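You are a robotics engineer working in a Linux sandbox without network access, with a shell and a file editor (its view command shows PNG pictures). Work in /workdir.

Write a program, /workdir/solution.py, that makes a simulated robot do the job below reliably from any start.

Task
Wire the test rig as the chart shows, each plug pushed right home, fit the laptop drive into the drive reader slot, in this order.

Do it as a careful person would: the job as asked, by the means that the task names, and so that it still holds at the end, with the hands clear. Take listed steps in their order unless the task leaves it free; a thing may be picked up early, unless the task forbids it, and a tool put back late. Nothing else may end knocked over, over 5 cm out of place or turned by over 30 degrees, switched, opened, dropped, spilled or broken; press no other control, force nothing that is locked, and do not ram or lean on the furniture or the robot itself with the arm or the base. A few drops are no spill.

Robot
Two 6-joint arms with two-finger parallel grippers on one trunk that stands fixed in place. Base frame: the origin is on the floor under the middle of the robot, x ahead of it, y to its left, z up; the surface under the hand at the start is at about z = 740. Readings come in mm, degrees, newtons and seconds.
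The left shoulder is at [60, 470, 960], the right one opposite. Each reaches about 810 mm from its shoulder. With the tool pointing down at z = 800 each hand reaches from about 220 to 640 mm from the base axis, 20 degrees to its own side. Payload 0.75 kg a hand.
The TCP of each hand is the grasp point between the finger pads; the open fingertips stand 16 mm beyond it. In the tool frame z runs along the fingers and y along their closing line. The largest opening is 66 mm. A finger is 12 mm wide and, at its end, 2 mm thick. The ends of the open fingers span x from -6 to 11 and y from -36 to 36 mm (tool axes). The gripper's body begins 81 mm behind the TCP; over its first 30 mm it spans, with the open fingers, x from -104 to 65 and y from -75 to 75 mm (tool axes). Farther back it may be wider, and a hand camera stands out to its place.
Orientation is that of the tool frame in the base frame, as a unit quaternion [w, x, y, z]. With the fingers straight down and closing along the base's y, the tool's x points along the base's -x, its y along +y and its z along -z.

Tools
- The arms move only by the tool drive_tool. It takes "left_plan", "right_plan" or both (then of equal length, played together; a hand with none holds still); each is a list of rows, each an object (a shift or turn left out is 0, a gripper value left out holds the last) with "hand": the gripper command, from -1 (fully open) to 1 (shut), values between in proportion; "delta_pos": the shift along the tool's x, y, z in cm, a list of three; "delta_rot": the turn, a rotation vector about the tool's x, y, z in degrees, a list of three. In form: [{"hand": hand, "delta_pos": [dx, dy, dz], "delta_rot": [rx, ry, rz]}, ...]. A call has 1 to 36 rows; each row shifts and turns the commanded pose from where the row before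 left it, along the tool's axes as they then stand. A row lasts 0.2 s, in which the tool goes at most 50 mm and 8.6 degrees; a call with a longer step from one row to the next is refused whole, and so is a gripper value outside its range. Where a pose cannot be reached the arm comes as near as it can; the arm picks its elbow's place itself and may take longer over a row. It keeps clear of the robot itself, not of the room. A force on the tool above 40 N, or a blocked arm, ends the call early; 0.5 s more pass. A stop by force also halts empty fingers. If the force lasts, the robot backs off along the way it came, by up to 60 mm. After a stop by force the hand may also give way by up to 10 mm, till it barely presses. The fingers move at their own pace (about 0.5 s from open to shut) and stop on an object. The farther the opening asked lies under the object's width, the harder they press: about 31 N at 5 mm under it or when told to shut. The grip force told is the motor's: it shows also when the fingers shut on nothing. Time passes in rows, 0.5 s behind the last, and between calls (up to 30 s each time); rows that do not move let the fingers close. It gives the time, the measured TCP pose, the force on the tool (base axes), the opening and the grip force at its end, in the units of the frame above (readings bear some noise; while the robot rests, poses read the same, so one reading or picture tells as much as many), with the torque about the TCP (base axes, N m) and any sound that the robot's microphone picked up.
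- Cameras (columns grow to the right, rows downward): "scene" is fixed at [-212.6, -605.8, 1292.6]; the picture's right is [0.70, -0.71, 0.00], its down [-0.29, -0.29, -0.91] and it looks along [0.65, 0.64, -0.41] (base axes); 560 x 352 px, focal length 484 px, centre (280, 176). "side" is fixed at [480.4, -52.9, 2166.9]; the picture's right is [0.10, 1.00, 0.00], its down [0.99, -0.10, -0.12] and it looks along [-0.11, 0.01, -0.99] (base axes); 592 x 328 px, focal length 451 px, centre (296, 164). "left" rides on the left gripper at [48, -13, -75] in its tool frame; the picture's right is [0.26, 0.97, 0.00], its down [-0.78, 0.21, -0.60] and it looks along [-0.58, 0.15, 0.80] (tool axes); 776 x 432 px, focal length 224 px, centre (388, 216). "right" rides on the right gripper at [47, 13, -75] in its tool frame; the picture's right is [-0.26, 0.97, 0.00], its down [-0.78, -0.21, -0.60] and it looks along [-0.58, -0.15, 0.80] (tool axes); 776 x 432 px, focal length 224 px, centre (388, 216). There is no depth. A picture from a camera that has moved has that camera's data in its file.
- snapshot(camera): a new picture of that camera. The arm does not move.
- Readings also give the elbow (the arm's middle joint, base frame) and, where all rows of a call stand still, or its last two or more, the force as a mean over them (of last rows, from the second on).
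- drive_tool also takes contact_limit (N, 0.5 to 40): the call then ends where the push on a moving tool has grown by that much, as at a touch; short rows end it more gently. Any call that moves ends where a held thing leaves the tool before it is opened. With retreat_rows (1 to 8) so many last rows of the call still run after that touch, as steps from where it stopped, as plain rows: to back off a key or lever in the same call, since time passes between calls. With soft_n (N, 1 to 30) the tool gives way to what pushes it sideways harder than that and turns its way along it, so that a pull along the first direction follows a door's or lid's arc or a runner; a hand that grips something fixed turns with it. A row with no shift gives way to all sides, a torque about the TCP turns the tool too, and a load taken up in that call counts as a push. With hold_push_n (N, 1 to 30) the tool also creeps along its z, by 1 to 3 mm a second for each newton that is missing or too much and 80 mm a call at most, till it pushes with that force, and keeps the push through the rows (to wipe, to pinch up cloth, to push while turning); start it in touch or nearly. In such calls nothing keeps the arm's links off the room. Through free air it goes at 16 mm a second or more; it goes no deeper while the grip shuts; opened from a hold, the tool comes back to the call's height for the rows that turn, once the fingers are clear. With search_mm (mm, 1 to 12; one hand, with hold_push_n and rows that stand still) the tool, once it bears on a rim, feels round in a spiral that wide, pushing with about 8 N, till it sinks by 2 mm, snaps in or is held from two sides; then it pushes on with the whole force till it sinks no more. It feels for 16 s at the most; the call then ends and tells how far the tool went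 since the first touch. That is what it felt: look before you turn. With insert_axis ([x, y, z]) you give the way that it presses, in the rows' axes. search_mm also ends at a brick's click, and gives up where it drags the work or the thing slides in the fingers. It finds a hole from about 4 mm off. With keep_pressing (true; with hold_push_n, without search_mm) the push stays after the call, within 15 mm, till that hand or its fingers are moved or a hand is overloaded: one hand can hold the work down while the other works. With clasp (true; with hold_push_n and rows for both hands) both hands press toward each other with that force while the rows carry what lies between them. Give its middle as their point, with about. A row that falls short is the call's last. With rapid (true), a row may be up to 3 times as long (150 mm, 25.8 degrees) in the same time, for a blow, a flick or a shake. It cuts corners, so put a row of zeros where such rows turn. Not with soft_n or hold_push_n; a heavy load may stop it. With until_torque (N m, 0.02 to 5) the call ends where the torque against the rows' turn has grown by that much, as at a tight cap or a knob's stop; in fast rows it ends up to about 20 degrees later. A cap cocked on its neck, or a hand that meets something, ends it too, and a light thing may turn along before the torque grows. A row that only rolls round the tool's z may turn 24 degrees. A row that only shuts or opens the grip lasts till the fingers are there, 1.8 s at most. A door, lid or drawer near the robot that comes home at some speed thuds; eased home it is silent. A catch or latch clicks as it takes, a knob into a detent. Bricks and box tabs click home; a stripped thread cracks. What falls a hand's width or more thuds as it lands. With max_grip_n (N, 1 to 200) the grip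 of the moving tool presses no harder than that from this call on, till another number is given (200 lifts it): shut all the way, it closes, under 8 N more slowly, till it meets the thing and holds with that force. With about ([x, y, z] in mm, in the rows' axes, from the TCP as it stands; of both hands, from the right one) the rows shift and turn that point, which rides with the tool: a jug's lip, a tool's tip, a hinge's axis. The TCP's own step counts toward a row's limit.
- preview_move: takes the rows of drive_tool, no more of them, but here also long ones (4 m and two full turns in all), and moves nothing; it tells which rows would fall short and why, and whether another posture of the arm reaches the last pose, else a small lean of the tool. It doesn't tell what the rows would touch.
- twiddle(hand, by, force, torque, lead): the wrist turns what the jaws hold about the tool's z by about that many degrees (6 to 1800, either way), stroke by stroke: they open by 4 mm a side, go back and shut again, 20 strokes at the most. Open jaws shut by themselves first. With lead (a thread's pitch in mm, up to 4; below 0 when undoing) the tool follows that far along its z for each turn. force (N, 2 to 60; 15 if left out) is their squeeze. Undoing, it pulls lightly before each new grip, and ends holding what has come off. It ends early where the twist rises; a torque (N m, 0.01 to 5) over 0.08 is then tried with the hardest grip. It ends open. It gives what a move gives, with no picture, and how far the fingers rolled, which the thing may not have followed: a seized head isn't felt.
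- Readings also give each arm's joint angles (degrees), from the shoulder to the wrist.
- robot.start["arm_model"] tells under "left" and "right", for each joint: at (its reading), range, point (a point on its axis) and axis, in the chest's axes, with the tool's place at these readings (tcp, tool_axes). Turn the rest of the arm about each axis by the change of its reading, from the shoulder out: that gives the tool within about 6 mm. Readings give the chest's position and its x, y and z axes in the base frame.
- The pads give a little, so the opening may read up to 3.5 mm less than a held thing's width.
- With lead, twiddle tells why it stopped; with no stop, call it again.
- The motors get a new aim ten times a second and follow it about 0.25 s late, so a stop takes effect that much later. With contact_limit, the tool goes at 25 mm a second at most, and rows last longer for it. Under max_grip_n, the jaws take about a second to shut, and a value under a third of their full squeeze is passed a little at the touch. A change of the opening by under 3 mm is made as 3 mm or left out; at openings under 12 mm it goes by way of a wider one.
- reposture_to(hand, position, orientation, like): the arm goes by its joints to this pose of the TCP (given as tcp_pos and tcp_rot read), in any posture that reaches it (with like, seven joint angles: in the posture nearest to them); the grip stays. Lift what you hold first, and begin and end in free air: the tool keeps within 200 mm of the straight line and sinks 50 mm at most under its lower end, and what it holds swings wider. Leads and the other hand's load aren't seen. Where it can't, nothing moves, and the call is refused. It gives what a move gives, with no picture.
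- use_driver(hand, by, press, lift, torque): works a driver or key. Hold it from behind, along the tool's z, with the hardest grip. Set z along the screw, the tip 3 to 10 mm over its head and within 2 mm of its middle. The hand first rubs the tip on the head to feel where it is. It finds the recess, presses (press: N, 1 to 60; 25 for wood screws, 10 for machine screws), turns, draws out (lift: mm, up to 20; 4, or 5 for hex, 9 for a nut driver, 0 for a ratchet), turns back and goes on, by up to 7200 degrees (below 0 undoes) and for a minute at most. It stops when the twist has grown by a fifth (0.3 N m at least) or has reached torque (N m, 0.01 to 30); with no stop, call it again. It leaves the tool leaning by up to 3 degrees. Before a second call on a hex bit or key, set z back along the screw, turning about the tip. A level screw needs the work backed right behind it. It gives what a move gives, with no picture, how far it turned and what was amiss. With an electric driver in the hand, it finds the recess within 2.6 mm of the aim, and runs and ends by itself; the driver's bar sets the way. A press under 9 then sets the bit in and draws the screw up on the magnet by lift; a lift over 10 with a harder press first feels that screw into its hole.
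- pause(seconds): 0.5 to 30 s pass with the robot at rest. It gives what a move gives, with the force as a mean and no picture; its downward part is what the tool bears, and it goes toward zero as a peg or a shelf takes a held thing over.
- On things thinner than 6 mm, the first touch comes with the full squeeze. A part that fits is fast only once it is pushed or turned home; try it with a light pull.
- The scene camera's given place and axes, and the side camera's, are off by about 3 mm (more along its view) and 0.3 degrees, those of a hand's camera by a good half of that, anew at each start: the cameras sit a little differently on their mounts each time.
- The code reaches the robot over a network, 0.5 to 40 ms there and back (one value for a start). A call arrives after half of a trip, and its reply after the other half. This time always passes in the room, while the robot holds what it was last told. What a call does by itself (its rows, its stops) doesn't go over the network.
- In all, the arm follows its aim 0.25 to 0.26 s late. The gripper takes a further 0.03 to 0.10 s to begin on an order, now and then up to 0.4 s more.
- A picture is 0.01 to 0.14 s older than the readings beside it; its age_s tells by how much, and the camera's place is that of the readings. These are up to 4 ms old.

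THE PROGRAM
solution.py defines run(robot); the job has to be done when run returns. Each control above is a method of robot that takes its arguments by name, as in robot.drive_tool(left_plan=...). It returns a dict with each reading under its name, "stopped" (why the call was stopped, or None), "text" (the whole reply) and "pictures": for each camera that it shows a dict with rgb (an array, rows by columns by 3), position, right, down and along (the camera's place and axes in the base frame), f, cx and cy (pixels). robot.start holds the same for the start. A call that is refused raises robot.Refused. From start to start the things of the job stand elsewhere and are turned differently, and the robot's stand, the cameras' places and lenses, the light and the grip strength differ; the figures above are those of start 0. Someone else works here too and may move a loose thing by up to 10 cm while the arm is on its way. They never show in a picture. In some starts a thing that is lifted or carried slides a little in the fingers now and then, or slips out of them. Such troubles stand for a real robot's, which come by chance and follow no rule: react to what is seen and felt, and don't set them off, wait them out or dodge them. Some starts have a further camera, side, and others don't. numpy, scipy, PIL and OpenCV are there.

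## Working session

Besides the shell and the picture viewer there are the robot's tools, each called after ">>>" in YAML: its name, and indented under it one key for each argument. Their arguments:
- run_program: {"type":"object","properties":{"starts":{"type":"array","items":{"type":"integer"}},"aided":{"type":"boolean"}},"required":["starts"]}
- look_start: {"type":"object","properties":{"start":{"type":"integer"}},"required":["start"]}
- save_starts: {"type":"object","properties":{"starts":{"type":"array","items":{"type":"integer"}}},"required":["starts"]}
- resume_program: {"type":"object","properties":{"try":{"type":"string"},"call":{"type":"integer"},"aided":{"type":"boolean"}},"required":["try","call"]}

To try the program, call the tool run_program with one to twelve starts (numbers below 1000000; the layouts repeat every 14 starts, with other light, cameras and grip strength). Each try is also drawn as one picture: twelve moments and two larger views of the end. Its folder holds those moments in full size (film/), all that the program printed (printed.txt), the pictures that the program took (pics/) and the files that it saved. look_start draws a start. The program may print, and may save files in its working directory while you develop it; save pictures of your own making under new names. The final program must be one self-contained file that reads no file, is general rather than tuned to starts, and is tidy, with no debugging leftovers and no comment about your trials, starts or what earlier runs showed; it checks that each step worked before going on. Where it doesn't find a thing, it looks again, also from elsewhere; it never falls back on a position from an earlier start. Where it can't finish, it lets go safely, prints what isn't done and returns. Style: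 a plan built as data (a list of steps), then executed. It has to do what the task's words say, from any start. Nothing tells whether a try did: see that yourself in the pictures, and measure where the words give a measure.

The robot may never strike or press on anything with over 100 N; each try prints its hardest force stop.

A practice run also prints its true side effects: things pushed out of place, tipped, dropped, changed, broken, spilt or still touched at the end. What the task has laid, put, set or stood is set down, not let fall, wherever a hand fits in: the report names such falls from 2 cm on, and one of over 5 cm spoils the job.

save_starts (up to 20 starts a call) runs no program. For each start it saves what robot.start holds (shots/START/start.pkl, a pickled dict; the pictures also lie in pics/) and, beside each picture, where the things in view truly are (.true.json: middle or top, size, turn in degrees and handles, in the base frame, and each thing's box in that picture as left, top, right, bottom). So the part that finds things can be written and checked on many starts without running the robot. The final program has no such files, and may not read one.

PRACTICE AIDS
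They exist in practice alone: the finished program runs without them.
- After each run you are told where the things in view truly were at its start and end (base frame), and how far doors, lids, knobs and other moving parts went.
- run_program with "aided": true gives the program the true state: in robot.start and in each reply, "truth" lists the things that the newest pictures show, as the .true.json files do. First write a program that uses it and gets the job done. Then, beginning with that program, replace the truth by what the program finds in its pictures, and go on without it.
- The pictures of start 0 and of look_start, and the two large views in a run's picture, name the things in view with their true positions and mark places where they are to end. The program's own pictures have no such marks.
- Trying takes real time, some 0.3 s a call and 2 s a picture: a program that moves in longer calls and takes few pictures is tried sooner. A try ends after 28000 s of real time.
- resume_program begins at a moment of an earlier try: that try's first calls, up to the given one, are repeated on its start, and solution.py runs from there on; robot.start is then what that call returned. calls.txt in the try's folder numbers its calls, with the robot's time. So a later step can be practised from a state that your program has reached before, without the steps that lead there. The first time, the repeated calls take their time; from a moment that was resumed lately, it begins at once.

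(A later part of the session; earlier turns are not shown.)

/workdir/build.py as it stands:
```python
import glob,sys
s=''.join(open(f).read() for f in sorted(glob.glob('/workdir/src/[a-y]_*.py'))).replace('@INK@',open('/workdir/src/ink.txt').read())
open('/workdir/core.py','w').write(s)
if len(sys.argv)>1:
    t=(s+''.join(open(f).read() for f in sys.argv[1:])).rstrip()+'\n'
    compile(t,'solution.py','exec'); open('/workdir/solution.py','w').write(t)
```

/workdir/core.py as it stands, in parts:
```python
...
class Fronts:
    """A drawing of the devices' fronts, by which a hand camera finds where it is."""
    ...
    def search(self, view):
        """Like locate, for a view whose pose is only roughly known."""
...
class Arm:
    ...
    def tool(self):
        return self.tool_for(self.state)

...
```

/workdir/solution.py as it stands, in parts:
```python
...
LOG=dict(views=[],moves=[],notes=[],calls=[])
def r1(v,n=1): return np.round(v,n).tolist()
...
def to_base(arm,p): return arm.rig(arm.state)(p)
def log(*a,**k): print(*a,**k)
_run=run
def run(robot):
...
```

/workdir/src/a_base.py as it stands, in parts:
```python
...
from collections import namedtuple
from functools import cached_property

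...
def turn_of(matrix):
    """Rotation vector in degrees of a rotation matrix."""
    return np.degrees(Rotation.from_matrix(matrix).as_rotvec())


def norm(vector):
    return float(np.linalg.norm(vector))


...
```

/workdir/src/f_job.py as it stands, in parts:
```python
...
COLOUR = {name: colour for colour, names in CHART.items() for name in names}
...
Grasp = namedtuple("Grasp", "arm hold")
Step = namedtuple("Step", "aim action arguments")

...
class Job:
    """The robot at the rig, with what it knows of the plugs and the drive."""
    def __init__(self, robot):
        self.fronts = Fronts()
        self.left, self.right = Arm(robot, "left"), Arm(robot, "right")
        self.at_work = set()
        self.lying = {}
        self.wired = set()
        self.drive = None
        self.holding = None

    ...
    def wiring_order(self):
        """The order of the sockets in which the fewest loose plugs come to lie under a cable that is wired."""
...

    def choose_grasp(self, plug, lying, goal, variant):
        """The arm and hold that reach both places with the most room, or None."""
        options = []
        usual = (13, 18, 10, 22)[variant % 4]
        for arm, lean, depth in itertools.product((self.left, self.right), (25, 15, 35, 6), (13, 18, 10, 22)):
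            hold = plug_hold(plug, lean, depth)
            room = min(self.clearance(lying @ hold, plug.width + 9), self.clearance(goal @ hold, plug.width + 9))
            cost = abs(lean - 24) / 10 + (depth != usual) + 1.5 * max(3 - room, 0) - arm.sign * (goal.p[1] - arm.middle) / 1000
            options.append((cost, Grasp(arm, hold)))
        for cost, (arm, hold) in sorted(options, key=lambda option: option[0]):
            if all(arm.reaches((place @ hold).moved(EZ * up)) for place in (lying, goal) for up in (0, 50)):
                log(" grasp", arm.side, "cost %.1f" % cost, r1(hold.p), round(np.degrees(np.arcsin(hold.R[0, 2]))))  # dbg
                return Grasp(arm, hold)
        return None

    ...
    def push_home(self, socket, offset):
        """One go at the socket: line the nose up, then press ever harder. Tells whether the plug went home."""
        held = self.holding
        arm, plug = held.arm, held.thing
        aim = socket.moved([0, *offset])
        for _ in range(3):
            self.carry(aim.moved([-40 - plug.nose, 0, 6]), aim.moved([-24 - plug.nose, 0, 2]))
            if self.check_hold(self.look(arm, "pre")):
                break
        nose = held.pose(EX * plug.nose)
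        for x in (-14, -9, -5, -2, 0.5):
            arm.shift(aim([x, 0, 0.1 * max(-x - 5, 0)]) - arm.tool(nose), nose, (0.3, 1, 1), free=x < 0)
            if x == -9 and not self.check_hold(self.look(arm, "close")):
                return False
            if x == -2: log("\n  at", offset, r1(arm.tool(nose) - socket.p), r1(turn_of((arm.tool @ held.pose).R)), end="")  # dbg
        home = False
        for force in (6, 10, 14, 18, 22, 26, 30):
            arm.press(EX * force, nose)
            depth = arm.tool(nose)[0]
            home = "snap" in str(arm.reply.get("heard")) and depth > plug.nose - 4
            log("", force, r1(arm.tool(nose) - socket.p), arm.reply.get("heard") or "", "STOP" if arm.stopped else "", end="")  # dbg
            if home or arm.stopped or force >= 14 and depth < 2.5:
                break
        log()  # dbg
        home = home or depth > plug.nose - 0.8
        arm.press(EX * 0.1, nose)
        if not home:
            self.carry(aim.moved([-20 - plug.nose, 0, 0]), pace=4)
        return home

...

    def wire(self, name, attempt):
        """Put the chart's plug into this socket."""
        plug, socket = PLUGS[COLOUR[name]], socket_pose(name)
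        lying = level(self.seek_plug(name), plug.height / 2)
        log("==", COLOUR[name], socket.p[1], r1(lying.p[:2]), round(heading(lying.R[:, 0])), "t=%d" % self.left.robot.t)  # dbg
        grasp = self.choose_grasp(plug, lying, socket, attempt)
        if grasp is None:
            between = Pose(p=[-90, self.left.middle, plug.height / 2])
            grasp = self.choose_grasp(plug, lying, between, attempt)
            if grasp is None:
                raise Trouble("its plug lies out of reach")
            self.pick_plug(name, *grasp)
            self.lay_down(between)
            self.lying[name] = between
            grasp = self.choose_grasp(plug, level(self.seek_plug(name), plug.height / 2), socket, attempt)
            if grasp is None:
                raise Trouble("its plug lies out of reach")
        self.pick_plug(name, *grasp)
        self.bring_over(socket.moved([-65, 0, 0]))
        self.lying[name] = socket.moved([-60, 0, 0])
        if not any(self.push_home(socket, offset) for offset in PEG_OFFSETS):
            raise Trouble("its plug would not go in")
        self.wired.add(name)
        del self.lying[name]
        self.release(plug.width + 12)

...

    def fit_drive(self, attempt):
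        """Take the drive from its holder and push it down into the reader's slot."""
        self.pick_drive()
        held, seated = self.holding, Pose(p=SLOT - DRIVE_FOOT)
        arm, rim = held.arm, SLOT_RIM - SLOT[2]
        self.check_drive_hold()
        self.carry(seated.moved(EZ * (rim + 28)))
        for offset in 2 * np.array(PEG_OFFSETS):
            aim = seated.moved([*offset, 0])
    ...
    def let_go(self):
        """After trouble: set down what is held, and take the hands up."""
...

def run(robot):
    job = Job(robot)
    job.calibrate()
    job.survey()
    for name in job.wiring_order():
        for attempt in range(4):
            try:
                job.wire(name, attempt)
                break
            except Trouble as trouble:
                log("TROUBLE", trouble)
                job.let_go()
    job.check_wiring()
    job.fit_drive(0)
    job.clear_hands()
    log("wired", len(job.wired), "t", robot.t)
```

View /workdir/runs/018_start0/film.png

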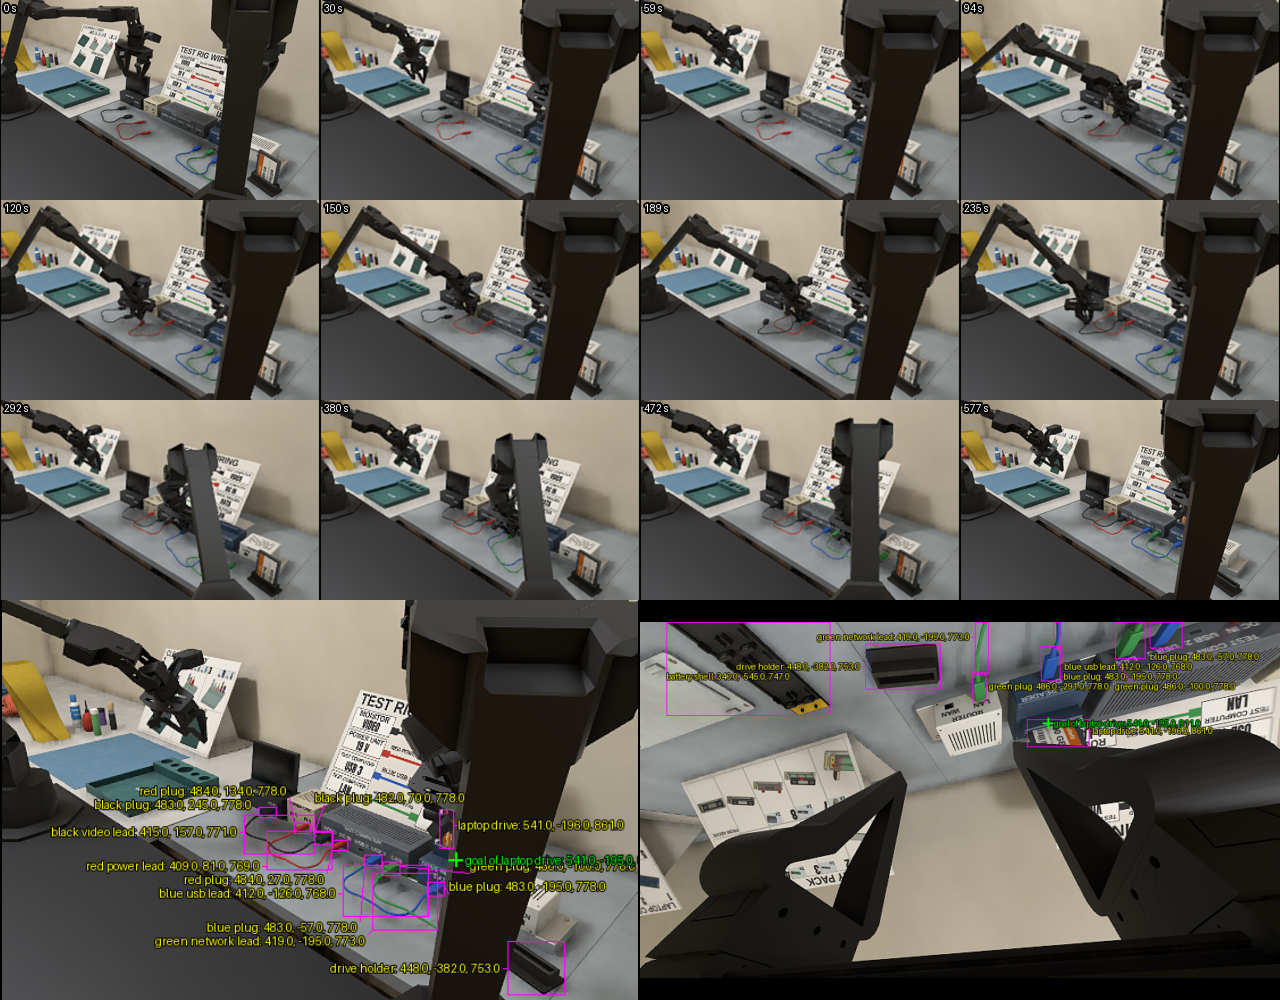

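```bash
cd /workdir && python - <<'E'
s=open('src/f_job.py').read()
s=s[:s.index('def run(robot)')]+'''def make_plan(job):
    """The steps of the job, in their order."""
    plan = [Step(f"the {COLOUR[name]} lead into the {name[0]}'s {name[1]} socket", partial(job.wire, name), 5)
            for name in job.wiring_order()]
    return plan + [Step("the check of the wiring", job.check_wiring, 3),
                   Step("the drive into the reader's slot", job.fit_drive, 4)]


def execute(job, plan):
    """Do the steps in turn, trying again after trouble. Returns those that are not done."""
    for index, step in enumerate(plan):
        for job.attempt in range(step.tries):
            try:
                step.action()
                break
            except (Trouble, job.robot.Refused) as trouble:
                print(f"Trouble with {step.aim}: {trouble}")
                job.let_go()
        else:
            return plan[index:]
    return []


def run(robot):
    job = Job(robot)
    preparation = [Step("the arms' calibration", job.calibrate, 2), Step("the survey of the bench", job.survey, 2)]
    left = execute(job, preparation)
    left += make_plan(job) if left else execute(job, make_plan(job))
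    left += execute(job, [Step("the hands' retreat", job.clear_hands, 2)])
    for step in left:
        print("Not done:", step.aim)
    log("wired", len(job.wired), "t", robot.t)  # dbg

'''
s=s.replace('"aim action arguments"','"aim action tries"').replace('def wire(self, name, attempt)','def wire(self, name)').replace('def fit_drive(self, attempt)','def fit_drive(self)')
s=s.replace(', socket, attempt)',', socket)').replace(', between, attempt)',', between)').replace('def choose_grasp(self, plug, lying, goal, variant)','def choose_grasp(self, plug, lying, goal)').replace('[variant % 4]','[self.attempt % 4]')
s=s.replace('''        self.fronts = Fronts()
''','''        self.robot, self.fronts, self.attempt = robot, Fronts(), 0
''')
s=s.replace('for x in (-14, -9, -5, -2, 0.5):','for x in (-14, -9, -5, -2, 1.5):')
s=s.replace('''            if x == -2: log("\\n  at", offset, r1(arm.tool(nose) - socket.p), r1(turn_of((arm.tool @ held.pose).R)), end="")  # dbg
''','''            if x == -2: log("\\n  at", offset, r1(arm.tool(nose) - socket.p), r1(turn_of((arm.tool @ held.pose).R)), end="")  # dbg
        log(" >", r1(arm.tool(nose) - socket.p), end="")  # dbg
''')
s=s.replace('''            log("", force, r1(arm.tool(nose) - socket.p), arm.reply''','''            log("", force, r1(arm.tool(nose) - socket.p), round(norm(arm.force)), arm.reply''')
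open('src/f_job.py','w').write(s)
s=open('src/a_base.py').read()
s=s.replace('import cached_property','import cached_property, partial')
open('src/a_base.py','w').write(s)
s=open('src/y_dbg.txt').read()
s=s.replace('def log(*a,**k): print(*a,**k)\n','''_log=open('log.txt','w'); _print=print
def log(*a,**k): _print(*a,**k,file=_log,flush=True)
def print(*a): log('\\n!!',*a,'call',LOG and len(LOG['calls']),'view',len(LOG['views'])); _print(*a)
''')
open('src/y_dbg.txt','w').write(s)
E
python build.py src/y_dbg.txt && python -c "import solution"
```

```text
(no output)
```

>>> run_program:
  starts: [15,16,17,18,19,20]

```text
start 15: the program ran to its end; ended at 646 s after 389 calls; force stops 4, the hardest at 47 N; side effects: none; picture: runs/019_start15/film.png
truly, at the start (base frame, mm): black video lead middle [376.0, 249.0, 743.0]; black plug middle [464.0, 254.0, 745.0], turned -118.0 degrees; black plug middle [420.0, 173.0, 745.0], turned -118.0 degrees; red power lead middle [325.0, 9.0, 743.0]; red plug middle [387.0, 71.0, 746.0], turned -76.0 degrees; red plug middle [409.0, -18.0, 746.0], turned -76.0 degrees; blue usb lead middle [378.0, -242.0, 743.0]; blue plug middle [427.0, -170.0, 745.0], turned -66.0 degrees; blue plug middle [465.0, -254.0, 745.0], turned -66.0 degrees; green network lead middle [317.0, -312.0, 743.0]; green plug middle [396.0, -269.0, 747.0], turned -92.0 degrees; green plug middle [393.0, -361.0, 746.0], turned -92.0 degrees; laptop drive middle [401.0, -512.0, 795.0], turned -142.0 degrees; drive reader slot top [542.0, -295.0, 811.0], turned -90.0 degrees; drive holder middle [401.0, -512.0, 753.0], turned -142.0 degrees; battery shell middle [346.0, -645.0, 747.0], turned -2.0 degrees
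truly, at the end (base frame, mm): black video lead middle [416.0, 55.0, 769.0]; black plug middle [482.0, 145.0, 777.0], turned -90.0 degrees; black plug middle [482.0, -31.0, 778.0], turned -90.0 degrees; red power lead middle [409.0, -20.0, 770.0]; red plug middle [484.0, 34.0, 778.0], turned -90.0 degrees; red plug middle [483.0, -73.0, 779.0], turned -89.0 degrees; blue usb lead middle [418.0, -225.0, 759.0]; blue plug middle [483.0, -157.0, 778.0], turned -89.0 degrees; blue plug middle [483.0, -295.0, 779.0], turned -91.0 degrees; green network lead middle [419.0, -296.0, 769.0]; green plug middle [486.0, -199.0, 778.0], turned -89.0 degrees; green plug middle [486.0, -391.0, 779.0], turned -91.0 degrees; laptop drive middle [541.0, -294.0, 861.0], turned -90.0 degrees; drive reader slot top [542.0, -295.0, 811.0], turned -90.0 degrees; drive holder middle [401.0, -512.0, 753.0], turned -143.0 degrees; caddy middle [417.0, 525.0, 755.0], turned -90.0 degrees
Trouble with the green lead into the router's LAN socket: the fingers did not close on its plug alone

start 16: the program ran to its end; ended at 533 s after 323 calls; force stops 1, the hardest at 40 N; side effects: none; picture: runs/019_start16/film.png
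truly, at the start (base frame, mm): black video lead middle [379.0, 286.0, 743.0]; black plug middle [448.0, 340.0, 745.0], turned -84.0 degrees; black plug middle [458.0, 248.0, 745.0], turned -84.0 degrees; red power lead middle [381.0, 35.0, 743.0]; red plug middle [427.0, 110.0, 746.0], turned -63.0 degrees; red plug middle [469.0, 28.0, 746.0], turned -63.0 degrees; blue usb lead middle [341.0, -48.0, 743.0]; blue plug middle [402.0, 15.0, 745.0], turned -76.0 degrees; blue plug middle [425.0, -74.0, 745.0], turned -76.0 degrees; green network lead middle [379.0, -253.0, 743.0]; green plug middle [445.0, -193.0, 746.0], turned -78.0 degrees; green plug middle [464.0, -283.0, 746.0], turned -78.0 degrees; laptop drive middle [454.0, -381.0, 795.0], turned -90.0 degrees; drive reader slot top [541.0, -195.0, 811.0], turned -90.0 degrees; drive holder middle [454.0, -381.0, 753.0], turned -90.0 degrees; wiring chart middle [709.0, -5.0, 873.0], turned -83.0 degrees
truly, at the end (base frame, mm): black video lead middle [415.0, 153.0, 772.0]; black plug middle [482.0, 244.0, 779.0], turned -86.0 degrees; black plug middle [482.0, 69.0, 778.0], turned -90.0 degrees; red power lead middle [409.0, 80.0, 769.0]; red plug middle [483.0, 134.0, 778.0], turned -89.0 degrees; red plug middle [484.0, 27.0, 778.0], turned -91.0 degrees; blue usb lead middle [411.0, -127.0, 770.0]; blue plug middle [483.0, -57.0, 778.0], turned -91.0 degrees; blue plug middle [483.0, -195.0, 778.0], turned -90.0 degrees; green network lead middle [421.0, -195.0, 769.0]; green plug middle [486.0, -100.0, 778.0], turned -89.0 degrees; green plug middle [486.0, -291.0, 779.0], turned -90.0 degrees; laptop drive middle [540.0, -196.0, 861.0], turned -90.0 degrees; drive reader slot top [541.0,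 -195.0, 811.0], turned -90.0 degrees; drive holder middle [452.0, -381.0, 753.0], turned -90.0 degrees; battery shell middle [346.0, -545.0, 747.0], turned -2.0 degrees

start 17: the program ran to its end; ended at 661 s after 394 calls; force stops 3, the hardest at 47 N; side effects: none; picture: runs/019_start17/film.png
truly, at the start (base frame, mm): black video lead middle [378.0, 200.0, 743.0]; black plug middle [430.0, 243.0, 745.0], turned -64.0 degrees; black plug middle [471.0, 160.0, 745.0], turned -64.0 degrees; red power lead middle [295.0, 96.0, 741.0]; red plug middle [357.0, 158.0, 746.0], turned -76.0 degrees; red plug middle [379.0, 70.0, 746.0], turned -76.0 degrees; blue usb lead middle [331.0, -32.0, 743.0]; blue plug middle [409.0, 7.0, 745.0], turned -95.0 degrees; blue plug middle [402.0, -85.0, 745.0], turned -95.0 degrees; green network lead middle [319.0, -212.0, 743.0]; green plug middle [405.0, -189.0, 746.0], turned -106.0 degrees; green plug middle [380.0, -278.0, 746.0], turned -106.0 degrees; laptop drive middle [455.0, -375.0, 795.0], turned -140.0 degrees; drive reader slot top [541.0, -195.0, 811.0], turned -90.0 degrees; wiring chart middle [718.0, -9.0, 873.0], turned -86.0 degrees; drive holder middle [455.0, -375.0, 753.0], turned -140.0 degrees
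truly, at the end (base frame, mm): black video lead middle [419.0, 156.0, 765.0]; black plug middle [482.0, 245.0, 779.0], turned -89.0 degrees; black plug middle [481.0, 68.0, 778.0], turned -89.0 degrees; red power lead middle [413.0, 95.0, 767.0]; red plug middle [484.0, 134.0, 778.0], turned -91.0 degrees; red plug middle [484.0, 27.0, 778.0], turned -91.0 degrees; blue usb lead middle [411.0, -127.0, 769.0]; blue plug middle [483.0, -57.0, 778.0], turned -90.0 degrees; blue plug middle [484.0, -195.0, 778.0], turned -90.0 degrees; green network lead middle [421.0, -195.0, 769.0]; green plug middle [486.0, -99.0, 778.0], turned -90.0 degrees; green plug middle [487.0, -291.0, 778.0], turned -90.0 degrees; laptop drive middle [541.0, -196.0, 861.0], turned -90.0 degrees; drive reader slot top [541.0, -195.0, 811.0], turned -90.0 degrees; drive holder middle [455.0, -375.0, 753.0], turned -140.0 degrees; battery shell middle [346.0, -545.0, 747.0], turned -2.0 degrees
Trouble with the black lead into the test computer's VIDEO socket: the fingers did not close on its plug alone
Trouble with the black lead into the test computer's VIDEO socket: the fingers did not close on its plug alone
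Trouble with the black lead into the test computer's VIDEO socket: the fingers did not close on its plug alone
Trouble with the red lead into the power unit's 19 V socket: the fingers did not close on its plug alone
Trouble with the red lead into the power unit's 19 V socket: the fingers did not close on its plug alone

start 18: the program ran to its end; ended at 552 s after 342 calls; force stops 1, the hardest at 40 N; side effects: none; picture: runs/019_start18/film.png
truly, at the start (base frame, mm): black video lead middle [329.0, 288.0, 743.0]; black plug middle [411.0, 319.0, 745.0], turned -101.0 degrees; black plug middle [393.0, 229.0, 745.0], turned -101.0 degrees; red power lead middle [351.0, 98.0, 743.0]; red plug middle [428.0, 142.0, 746.0], turned -92.0 degrees; red plug middle [425.0, 50.0, 746.0], turned -92.0 degrees; blue usb lead middle [366.0, -73.0, 743.0]; blue plug middle [439.0, -22.0, 745.0], turned -87.0 degrees; blue plug middle [444.0, -114.0, 745.0], turned -87.0 degrees; green network lead middle [345.0, -213.0, 743.0]; green plug middle [435.0, -212.0, 746.0], turned -120.0 degrees; green plug middle [388.0, -291.0, 746.0], turned -120.0 degrees; laptop drive middle [435.0, -405.0, 795.0], turned -126.0 degrees; drive reader slot top [541.0, -195.0, 811.0], turned -90.0 degrees; drive holder middle [435.0, -405.0, 753.0], turned -126.0 degrees; wiring chart middle [722.0, -72.0, 873.0], turned -86.0 degrees
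truly, at the end (base frame, mm): black video lead middle [415.0, 155.0, 769.0]; black plug middle [482.0, 244.0, 778.0], turned -89.0 degrees; black plug middle [482.0, 70.0, 777.0], turned -92.0 degrees; red power lead middle [409.0, 81.0, 768.0]; red plug middle [484.0, 134.0, 778.0], turned -90.0 degrees; red plug middle [484.0, 27.0, 778.0], turned -91.0 degrees; blue usb lead middle [412.0, -121.0, 762.0]; blue plug middle [484.0, -57.0, 778.0], turned -90.0 degrees; blue plug middle [483.0, -194.0, 776.0], turned -92.0 degrees; green network lead middle [421.0, -194.0, 768.0]; green plug middle [487.0, -99.0, 778.0], turned -90.0 degrees; green plug middle [486.0, -291.0, 778.0], turned -90.0 degrees; laptop drive middle [540.0, -196.0, 861.0], turned -90.0 degrees; drive reader slot top [541.0, -195.0, 811.0], turned -90.0 degrees; drive holder middle [434.0, -404.0, 753.0], turned -127.0 degrees; battery shell middle [346.0, -545.0, 747.0], turned -2.0 degrees

start 19: the program ran to its end; ended at 732 s after 474 calls; force stops 6, the hardest at 40 N; side effects: none; picture: runs/019_start19/film.png
truly, at the start (base frame, mm): black video lead middle [386.0, 192.0, 743.0]; black plug middle [453.0, 249.0, 745.0], turned -81.0 degrees; black plug middle [468.0, 158.0, 745.0], turned -81.0 degrees; red power lead middle [304.0, 137.0, 742.0]; red plug middle [390.0, 157.0, 746.0], turned -108.0 degrees; red plug middle [362.0, 70.0, 746.0], turned -108.0 degrees; blue usb lead middle [339.0, -50.0, 743.0]; blue plug middle [411.0, 1.0, 745.0], turned -86.0 degrees; blue plug middle [417.0, -90.0, 745.0], turned -86.0 degrees; green network lead middle [332.0, -230.0, 743.0]; green plug middle [380.0, -155.0, 746.0], turned -63.0 degrees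; green plug middle [421.0, -237.0, 746.0], turned -63.0 degrees; laptop drive middle [421.0, -398.0, 795.0], turned -125.0 degrees; drive reader slot top [542.0, -195.0, 811.0], turned -90.0 degrees; drive holder middle [421.0, -398.0, 753.0], turned -125.0 degrees
truly, at the end (base frame, mm): black video lead middle [416.0, 156.0, 768.0]; black plug middle [482.0, 245.0, 778.0], turned -90.0 degrees; black plug middle [482.0, 70.0, 778.0], turned -90.0 degrees; red power lead middle [409.0, 82.0, 772.0]; red plug middle [483.0, 134.0, 779.0], turned -90.0 degrees; red plug middle [483.0, 28.0, 778.0], turned -92.0 degrees; blue usb lead middle [426.0, -108.0, 775.0]; blue plug middle [483.0, -57.0, 778.0], turned -90.0 degrees; blue plug middle [478.0, -189.0, 747.0], turned -103.0 degrees; green network lead middle [421.0, -198.0, 768.0]; green plug middle [486.0, -100.0, 778.0], turned -88.0 degrees; green plug middle [487.0, -291.0, 778.0], turned -90.0 degrees; laptop drive middle [541.0, -196.0, 861.0], turned -90.0 degrees; drive reader slot top [542.0, -195.0, 811.0], turned -90.0 degrees; drive holder middle [420.0, -398.0, 753.0], turned -125.0 degrees; battery shell middle [346.0, -545.0, 747.0], turned -2.0 degrees

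start 20: the program ran to its end; ended at 636 s after 420 calls; force stops 10, the hardest at 40 N; side effects: none; picture: runs/019_start20/film.png
truly, at the start (base frame, mm): black video lead middle [354.0, 210.0, 743.0]; black plug middle [409.0, 279.0, 745.0], turned -70.0 degrees; black plug middle [441.0, 193.0, 745.0], turned -70.0 degrees; red power lead middle [401.0, 30.0, 743.0]; red plug middle [478.0, 73.0, 746.0], turned -92.0 degrees; red plug middle [474.0, -19.0, 746.0], turned -92.0 degrees; blue usb lead middle [353.0, 2.0, 744.0]; blue plug middle [439.0, 20.0, 745.0], turned -109.0 degrees; blue plug middle [408.0, -66.0, 745.0], turned -110.0 degrees; green network lead middle [339.0, -220.0, 743.0]; green plug middle [398.0, -152.0, 746.0], turned -72.0 degrees; green plug middle [427.0, -239.0, 746.0], turned -72.0 degrees; laptop drive middle [428.0, -371.0, 795.0], turned -111.0 degrees; drive reader slot top [541.0, -195.0, 811.0], turned -90.0 degrees; wiring chart middle [704.0, 14.0, 873.0], turned -92.0 degrees; drive holder middle [428.0, -371.0, 753.0], turned -111.0 degrees
truly, at the end (base frame, mm): black video lead middle [354.0, 210.0, 743.0]; black plug middle [409.0, 279.0, 745.0], turned -70.0 degrees; black plug middle [441.0, 193.0, 745.0], turned -70.0 degrees; red power lead middle [399.0, 26.0, 743.0]; red plug middle [478.0, 73.0, 746.0], turned -90.0 degrees; red plug middle [471.0, -18.0, 746.0], turned -87.0 degrees; blue usb lead middle [386.0, -146.0, 756.0]; blue plug middle [411.0, -34.0, 749.0], turned -33.0 degrees; blue plug middle [483.0, -195.0, 778.0], turned -90.0 degrees; green network lead middle [422.0, -199.0, 767.0]; green plug middle [486.0, -99.0, 778.0], turned -91.0 degrees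; green plug middle [486.0, -290.0, 778.0], turned -92.0 degrees; laptop drive middle [428.0, -371.0, 795.0], turned -111.0 degrees; drive reader slot top [541.0, -195.0, 811.0], turned -90.0 degrees; drive holder middle [428.0, -371.0, 753.0], turned -111.0 degrees; battery shell middle [346.0, -545.0, 747.0], turned -2.0 degrees
Trouble with the green lead into the test computer's LAN socket: the fingers did not close on its plug alone
Trouble with the green lead into the test computer's LAN socket: its plug would not go in
Trouble with the blue lead into the test computer's USB 3 socket: the fingers did not close on its plug alone
Trouble with the blue lead into the test computer's USB 3 socket: the fingers did not close on its plug alone
Trouble with the blue lead into the test computer's USB 3 socket: the fingers did not close on its plug alone
Trouble with the blue lead into the test computer's USB 3 socket: the fingers did not close on its plug alone
Trouble with the blue lead into the test computer's USB 3 socket: the fingers did not close on its plug alone
Not done: the blue lead into the test computer's USB 3 socket
Not done: the red lead into the power unit's 19 V socket
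Not done: the red lead into the test computer's DC IN socket
Not done: the black lead into the test computer's VIDEO socket
Not done: the black lead into the monitor's VIDEO socket
Not done: the check of the wiring
Not done: the drive into the reader's slot
```

```bash
cd /workdir && cat > sm.py <<'E'
import sys,re,glob
for f in sorted(sum((glob.glob(f'/workdir/runs/{a}*/log.txt') for a in sys.argv[1:]),[])):
    print('#####',f.split('/')[-2])
    for l in open(f):
        l=l.rstrip()
        if l.startswith('  at'):
            pts=re.findall(r' (\d+) \[([-\d.]+), ([-\d.]+), ([-\d.]+)\] (\d+)',l)
            head=l[:l.index('>')] if '>' in l else l
            m=re.search(r'> (\[.*?\])',l)
            print(head.replace(', ',','),m and m.group(1).replace(', ',','),' '.join(f'{p[1]}/{p[4]}' for p in pts),pts and (pts[-1][2],pts[-1][3]),'snap' if 'snap' in l else '','STOP' if 'STOP' in l else '')
        elif l.startswith('  hold'):
            if 'SLID' in l: print(l)
        elif l.startswith((' above',' near')):
            if float(l.split()[-1])<.85: print(l)
        elif l.startswith('check'):
            if float(l.split()[-2])<.9: print(l)
        elif l.startswith((' grasp',)):
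            if float(l.split()[3])>.3: print(l)
        elif l and not l.startswith(('survey',' drive',' held')): print(l.replace(', ',','))
E
python sm.py 019_start15 019_start16 019_start17
```

```text
##### 019_start15
order cost 0.1800973943436414
== blue 138.0 [-57.3,131.3] 23 t=59
 down [-1.2,-0.7,-0.2,0.8,-0.8,-0.3] grip 15.0 [3.5,-0.4,0.2,-0.5,1.0,-1.8] 0.56
  hold 0.59 0.87 [-2.6, -0.0, 1.5, -0.0, -1.2, 0.4]  SLID  hold 0.88 0.86 [0.0, 0.0, -0.1, -0.1, 0.2, 0.0]   hold 0.86 0.86 [-0.2, -0.1, 0.2, -0.0, -0.0, -0.1]
  at (0,0) [-1.9,-0.2,-0.2] [-0.3,-0.1,0.3]  [0.8,0.2,0.2] 2.0/9 2.9/20 4.4/19 5.3/26 9.5/24 ('-0.6', '0.4') snap 
== green 96.0 [-94.5,48.4] 7 t=104
 down [-0.2,-0.6,-0.6,0.5,0.0,0.1] grip 13.8 [1.3,-0.0,0.7,-1.0,0.1,0.1] 0.70
  at (0,0) [-1.9,0.7,0.7] [0.3,-0.1,-0.4]  [1.3,0.6,0.0] 3.8/14 7.1/14 9.1/21 9.9/27 14.3/24 ('-0.3', '0.0') snap 
== green -96.0 [-90.9,-60.8] -50 t=150
 down [8.1,2.6,12.7,0.5,-5.4,3.9] grip 0.0 [-2.2,-4.7,-13.3,-3.5,3.2,-1.0] 1.00
!! Trouble with the green lead into the router's LAN socket: the fingers did not close on its plug alone call 103 view 30
== green -96.0 [-88.0,-62.2] -51 t=178
 down [1.4,0.3,0.0,0.7,-0.6,0.9] grip 13.8 [0.8,-0.0,0.3,-0.8,-0.6,0.7] 0.68
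  hold 0.40 0.62 [-1.1, -0.2, 2.3, 0.5, -8.0, -1.2]  SLID  hold 0.74 0.74 [-0.2, -0.1, 0.1, 0.2, 0.2, -0.6]   hold 0.74 0.74 [-0.3, -0.1, 0.2, 0.2, 0.4, -0.6]
  at (0,0) [-2.0,0.2,0.3] [-0.1,-0.4,0.3]  [1.3,-0.2,0.7] 3.4/12 4.8/16 7.4/18 8.8/25 9.3/34 9.6/5 ('-0.2', '1.3')  STOP
  at (0,0) [-1.8,0.1,0.3] [-0.3,-0.2,-0.2]  [1.0,0.1,0.1] 3.5/12 5.2/16 8.1/14 9.0/26 10.4/33 14.5/31 ('0.3', '2.5') snap 
== blue 0.0 [-19.1,48.0] 5 t=252
 down [-0.2,0.8,-0.2,0.4,-0.0,0.7] grip 15.0 [1.0,-0.0,0.5,0.4,-0.9,-0.5] 0.88
  at (0,0) [-1.9,-0.3,0.1] [0.5,-0.2,-0.7]  [1.1,-0.2,0.6] 2.2/9 3.4/13 4.8/20 5.9/22 6.5/33 8.0/32 10.9/3 ('-0.1', '0.2') snap STOP
== red 222.0 [-74.5,280.2] 14 t=300
 down [-0.4,-0.9,-0.3,0.8,-0.7,1.0] grip 10.8 [0.8,-0.1,0.3,-0.6,-0.1,-0.5] 0.77
  at (0,0) [-0.6,0.0,0.2] [0.3,0.1,-0.2]  [1.0,-0.9,0.5] 1.7/7 1.9/14 2.9/17 5.8/11 7.1/20 9.1/26 11.8/24 ('0.0', '2.1') snap 
== black 264.0 [-64.0,460.0] -28 t=350
 down [-0.9,0.4,-0.7,-0.8,-1.3,0.4] grip 19.1 [2.1,0.6,0.4,-0.1,0.0,1.5] 0.75
 down [-0.2,0.5,-0.3,1.0,-0.6,0.2] grip 18.9 [0.1,-0.1,-0.1,-1.1,1.6,0.4] 0.93
  at (0,0) [-2.1,-0.9,-0.4] [0.5,-0.1,-0.1]  [0.9,0.5,0.1] 1.8/19 3.1/15 4.6/26 5.2/25 10.1/15 ('-0.4', '-0.0') snap 
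== red 329.0 [-96.5,371.5] 51 t=450
 down [-0.1,0.3,-0.6,-0.2,0.0,0.5] grip 10.6 [0.7,-0.1,0.6,0.3,-0.5,-0.4] 0.77
  at (0,0) [-2.4,-0.6,-0.1] [-0.4,-0.1,0.0]  [0.9,-0.2,0.3] 2.2/11 3.4/14 5.5/8 6.9/14 10.8/31 ('0.1', '0.5') snap 
== black 440.0 [-113.1,414.8] 61 t=512
 down [0.5,-0.4,0.4,-0.3,-0.2,-0.3] grip 18.9 [0.2,0.3,-0.3,0.3,0.3,0.5] 0.98
  at (0,0) [-1.8,-0.1,0.1] [-0.6,0.0,0.1]  [0.8,0.4,0.6] 2.5/6 2.9/14 4.5/22 7.4/15 9.7/27 ('0.0', '1.4') snap 
check black 440.0 [2.2, -0.6, 0.3, -0.4, 0.4, -0.2] 0.67 True
check black 264.0 [2.0, -0.3, 0.3, 1.1, 0.6, -0.0] 0.69 True
 grip 6.0
 [1.8,-0.7,27.4] [-0.4,-1.0,22.9] [-1.0,0.1,16.4] [-0.1,0.2,9.9] [-0.1,0.1,1.4] 8 [-0.4,-0.2,0.2]  16 [-0.5,-0.2,-0.0]  24 [-0.9,-0.2,-1.3]  30 [-2.4,-0.3,-5.2]
 seated ([2.9,0.4,0.2,-0.0,0.1,0.4],np.float64(1.0))
wired 8 t 646.2
##### 019_start16
order cost 0.552637510961372
== green 96.0 [-41.4,4.6] 11 t=58
 down [0.0,-0.6,-0.6,0.2,0.2,-0.3] grip 14.0 [0.1,-0.2,1.2,-0.0,-0.7,-1.3] 0.80
  at (0,0) [-2.3,-0.3,0.4] [0.2,-0.2,-0.4]  [0.8,-0.1,-0.9] 3.4/12 5.0/18 7.6/17 9.5/27 13.1/22 ('-0.1', '0.0') snap 
== green -96.0 [-56.3,-45.6] -32 t=107
 down [-1.0,-0.2,-0.6,0.5,-0.4,0.7] grip 14.0 [0.7,-0.5,1.0,-0.2,-0.6,-1.5] 0.75
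  at (0,0) [-2.4,0.5,0.3] [0.1,-0.5,0.2]  [0.9,0.6,0.1] 3.1/9 4.8/16 7.5/16 9.4/26 10.3/33 12.5/31 14.3/6 ('-0.8', '0.2') snap STOP
== blue 0.0 [-58.7,124.2] 13 t=158
 down [1.0,0.6,0.3,0.4,-0.4,0.5] grip 14.9 [-0.3,-0.4,-0.8,0.5,-0.5,-0.6] 0.95
  at (0,0) [-2.5,-0.0,-0.6] [0.5,-0.1,0.0]  [1.4,-1.0,-0.5] 3.0/13 4.3/20 6.1/23 7.2/29 11.0/28 ('-0.0', '-0.9') snap 
== blue 138.0 [-92.9,190.9] 68 t=206
 down [0.8,0.3,0.4,-0.1,0.5,-0.8] grip 15.4 [1.2,-0.2,-0.7,-1.1,-0.1,0.9] 0.67
  hold 0.66 0.90 [-4.2, 0.2, 2.4, -0.5, 4.7, -0.7]  SLID  hold 0.89 0.91 [-0.7, 0.0, 0.3, -0.7, 0.9, -0.4]   hold 0.91 0.91 [-0.8, 0.0, 0.3, -0.6, 0.9, -0.4]
  at (0,0) [-1.0,0.2,0.1] [-0.0,-0.1,0.3]  [0.9,0.8,0.2] 1.7/12 2.6/17 3.5/20 5.2/15 8.9/20 ('0.2', '0.5') snap 
== red 329.0 [-57.4,311.6] 26 t=264
 down [0.9,-0.2,0.3,-0.1,-0.0,0.3] grip 10.6 [-0.9,-0.1,0.3,0.2,-0.1,-0.3] 0.84
  at (0,0) [-1.8,0.3,0.2] [0.4,0.0,-0.3]  [0.6,0.0,0.1] 2.2/8 3.5/10 4.8/16 5.9/23 9.3/21 ('-0.7', '0.7') snap 
== red 222.0 [-23.5,226.9] -8 t=306
 down [0.2,-0.9,-0.1,-0.8,-0.6,-0.8] grip 10.7 [-0.5,0.3,0.3,0.3,-0.1,0.8] 0.75
  at (0,0) [-1.7,-0.0,-0.5] [-0.1,0.0,0.5]  [1.0,-0.5,1.2] 2.8/21 3.9/12 5.1/13 5.6/22 6.5/31 10.8/33 ('-0.0', '0.1') snap 
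== black 264.0 [-24.5,444.5] 6 t=356
 down [-1.4,0.3,-0.2,-0.8,-1.0,-0.4] grip 19.1 [0.2,-0.2,0.4,1.6,-0.3,-1.4] 0.98
  at (0,0) [-2.1,0.2,0.3] [0.0,-0.1,-0.2]  [0.8,0.5,-0.4] 1.6/9 1.7/15 3.4/21 4.9/24 6.1/29 10.2/28 ('-0.8', '-0.7') snap 
== black 440.0 [-90.2,422.4] 51 t=403
 down [-0.8,-1.1,0.4,-0.7,-0.7,-0.3] grip 19.1 [2.4,0.8,0.4,-0.4,-0.9,1.5] 0.92
  at (0,0) [-2.7,-0.5,0.4] [-0.1,-0.1,-0.2]  [0.9,0.2,-0.2] 2.8/8 4.7/17 6.4/18 10.1/18 ('-0.1', '-0.8') snap 
check black 440.0 [1.7, -1.1, 0.4, -1.0, 1.0, 2.9] 0.66 True
check black 264.0 [1.9, 0.1, 0.2, -0.0, -0.2, -0.2] 0.63 True
 grip 6.0
 [-0.0,0.1,28.0] [-0.4,-0.0,22.4] [-1.3,-0.3,16.3] [-0.1,0.1,10.0] [-0.2,0.0,4.3] 8 [-2.5,-1.6,-0.3]  16 [-2.6,-0.4,-0.7]  24 [-3.0,-0.7,-2.9]  30 [-4.1,-1.2,-7.8]
 seated ([2.8,-1.6,-0.4,-0.0,-0.2,0.3],np.float64(1.0))
wired 8 t 532.7
##### 019_start17
order cost 0.7119426305478159
== green 96.0 [-81.7,2.4] -16 t=58
 down [-0.0,-0.3,0.0,0.5,-0.8,-0.2] grip 13.9 [-0.4,0.1,0.1,-0.4,0.9,0.6] 0.82
  at (0,0) [-2.0,1.1,-0.5] [0.4,-0.4,-0.0]  [1.6,-0.3,1.1] 2.7/12 3.5/17 5.1/14 8.6/23 9.7/28 14.0/23 ('0.5', '0.7') snap 
== green -96.0 [-107.2,-72.8] -61 t=103
 down [0.3,-0.5,-0.3,0.2,-0.0,0.6] grip 13.9 [-0.4,-0.4,0.2,-0.2,0.3,-0.0] 0.77
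  at (0,0) [-2.5,-0.7,-0.5] [-0.1,-0.0,0.0]  [1.3,0.6,-0.4] 3.0/9 4.6/9 7.3/19 9.6/22 13.9/23 ('-0.2', '0.6') snap 
== blue 0.0 [-82.0,109.1] -5 t=151
 down [1.5,0.1,-0.0,1.1,-0.4,0.1] grip 14.9 [-1.8,-0.2,-0.1,-0.9,0.6,-0.3] 0.96
  at (0,0) [-1.5,-0.3,-0.6] [0.3,0.0,0.1]  [1.3,-0.1,-0.2] 3.2/10 4.6/23 5.7/19 8.2/22 10.5/29 ('-0.0', '-0.3') snap 
== blue 138.0 [-91.4,153.0] 49 t=195
 down [0.0,-0.7,-0.4,0.5,-0.8,-0.1] grip 14.9 [0.1,0.2,-0.1,-0.0,0.9,0.4] 0.84
  at (0,0) [-2.2,-0.7,0.0] [-0.1,0.2,0.0]  [1.2,1.1,0.3] 2.4/9 3.8/22 5.2/31 5.9/21 9.0/25 ('0.6', '0.1') snap 
== red 222.0 [-104.6,268.8] 14 t=245
 down [-0.2,-0.3,0.1,-0.2,0.2,0.2] grip 10.7 [1.2,0.0,0.1,0.2,-0.7,-0.0] 0.82
  at (0,0) [-2.4,-0.6,-0.5] [0.1,-0.0,0.2]  [1.5,-0.3,0.1] 2.5/17 4.1/22 5.5/27 6.5/32 9.8/25 ('-0.7', '0.3') snap 
== black 264.0 [-13.3,362.1] 27 t=291
 down [5.1,-4.7,11.5,-2.8,-5.4,-2.4] grip 0.0 [-1.6,6.4,-12.4,6.1,3.3,0.2] 0.95
!! Trouble with the black lead into the test computer's VIDEO socket: the fingers did not close on its plug alone call 188 view 47
== black 264.0 [-9.4,360.9] 24 t=320
 down [4.8,-4.1,11.3,-2.7,-5.3,-2.1] grip 0.0 [-3.0,6.2,-12.5,5.4,3.2,0.3] 1.00
!! Trouble with the black lead into the test computer's VIDEO socket: the fingers did not close on its plug alone call 204 view 51
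== black 264.0 [-7.0,359.8] 22 t=349
 grasp left cost 0.7 [-13.1, 0.0, 13.5] 25
 down [0.9,-5.8,11.2,-2.5,-3.5,-2.3] grip 0.0 [-0.3,9.1,-11.5,5.7,1.6,1.6] 0.93
!! Trouble with the black lead into the test computer's VIDEO socket: the fingers did not close on its plug alone call 220 view 55
== black 264.0 [-6.9,360.1] 22 t=377
 down [0.5,-1.0,0.0,-0.6,-0.4,-0.7] grip 19.0 [0.2,-0.0,0.2,1.4,-1.4,-1.0] 0.82
  at (0,0) [-2.1,-0.0,-1.1] [0.4,0.4,0.1]  [1.6,-0.1,0.3] 3.1/12 4.2/14 5.2/14 6.3/21 7.2/27 11.1/30 ('-0.4', '1.0') snap 
== red 329.0 [-128.2,357.1] 59 t=426
 down [1.5,-0.3,1.6,-1.5,-2.1,0.6] grip 12.6 [1.1,-1.0,-0.8,3.0,-0.6,-4.3] 0.83
!! Trouble with the red lead into the power unit's 19 V socket: the fingers did not close on its plug alone call 267 view 65
== red 329.0 [-134.0,364.5] 63 t=454
 near [0.4, -5.8, 0.2, 0.2, -0.2, -1.8] 0.79
 down [0.5,-0.1,0.5,0.3,0.0,1.3] grip 12.8 [1.6,-1.5,-0.3,0.5,-0.3,-5.0] 0.65
!! Trouble with the red lead into the power unit's 19 V socket: the fingers did not close on its plug alone call 281 view 69
== red 329.0 [-124.4,365.8] 59 t=478
 down [-0.4,-0.3,-0.0,-0.6,-0.5,0.3] grip 10.6 [1.7,0.4,0.3,0.8,-1.0,0.8] 0.61
  at (0,0) [-2.3,0.4,0.1] [-0.3,0.3,0.3]  [1.4,0.3,0.1] 3.0/16 4.1/20 5.9/14 6.9/19 11.1/24 ('0.2', '0.7') snap 
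== black 440.0 [-57.2,458.8] 95 t=528
 down [1.4,-0.6,0.9,-0.1,-0.3,0.2] grip 19.0 [1.2,0.5,-0.7,0.1,-1.5,-1.0] 0.84
  at (0,0) [-1.4,0.7,0.2] [0.1,-0.2,-0.5]  [1.3,-0.3,-0.2] 2.6/13 4.3/15 5.6/21 6.7/25 10.2/20 ('-0.3', '0.4') snap 
check black 440.0 [1.9, -0.8, 0.4, -0.8, 1.0, 0.6] 0.72 True
check black 264.0 [2.4, -0.6, 0.2, -0.2, 0.1, 0.8] 0.62 True
 grip 5.9
 [1.4,0.3,29.5] [0.2,-0.1,24.7] [-0.9,-0.1,16.6] [-1.9,-1.7,5.9] [-1.3,-1.2,-0.3] 8 [-2.1,0.3,-1.0]  16 [-2.1,1.1,-1.0]  24 [-3.8,0.8,-5.7]  30 [-4.6,-1.0,-15.3]
 seated ([1.8,-0.9,0.9,-0.1,0.5,0.1],np.float64(1.0))
wired 8 t 660.6
```

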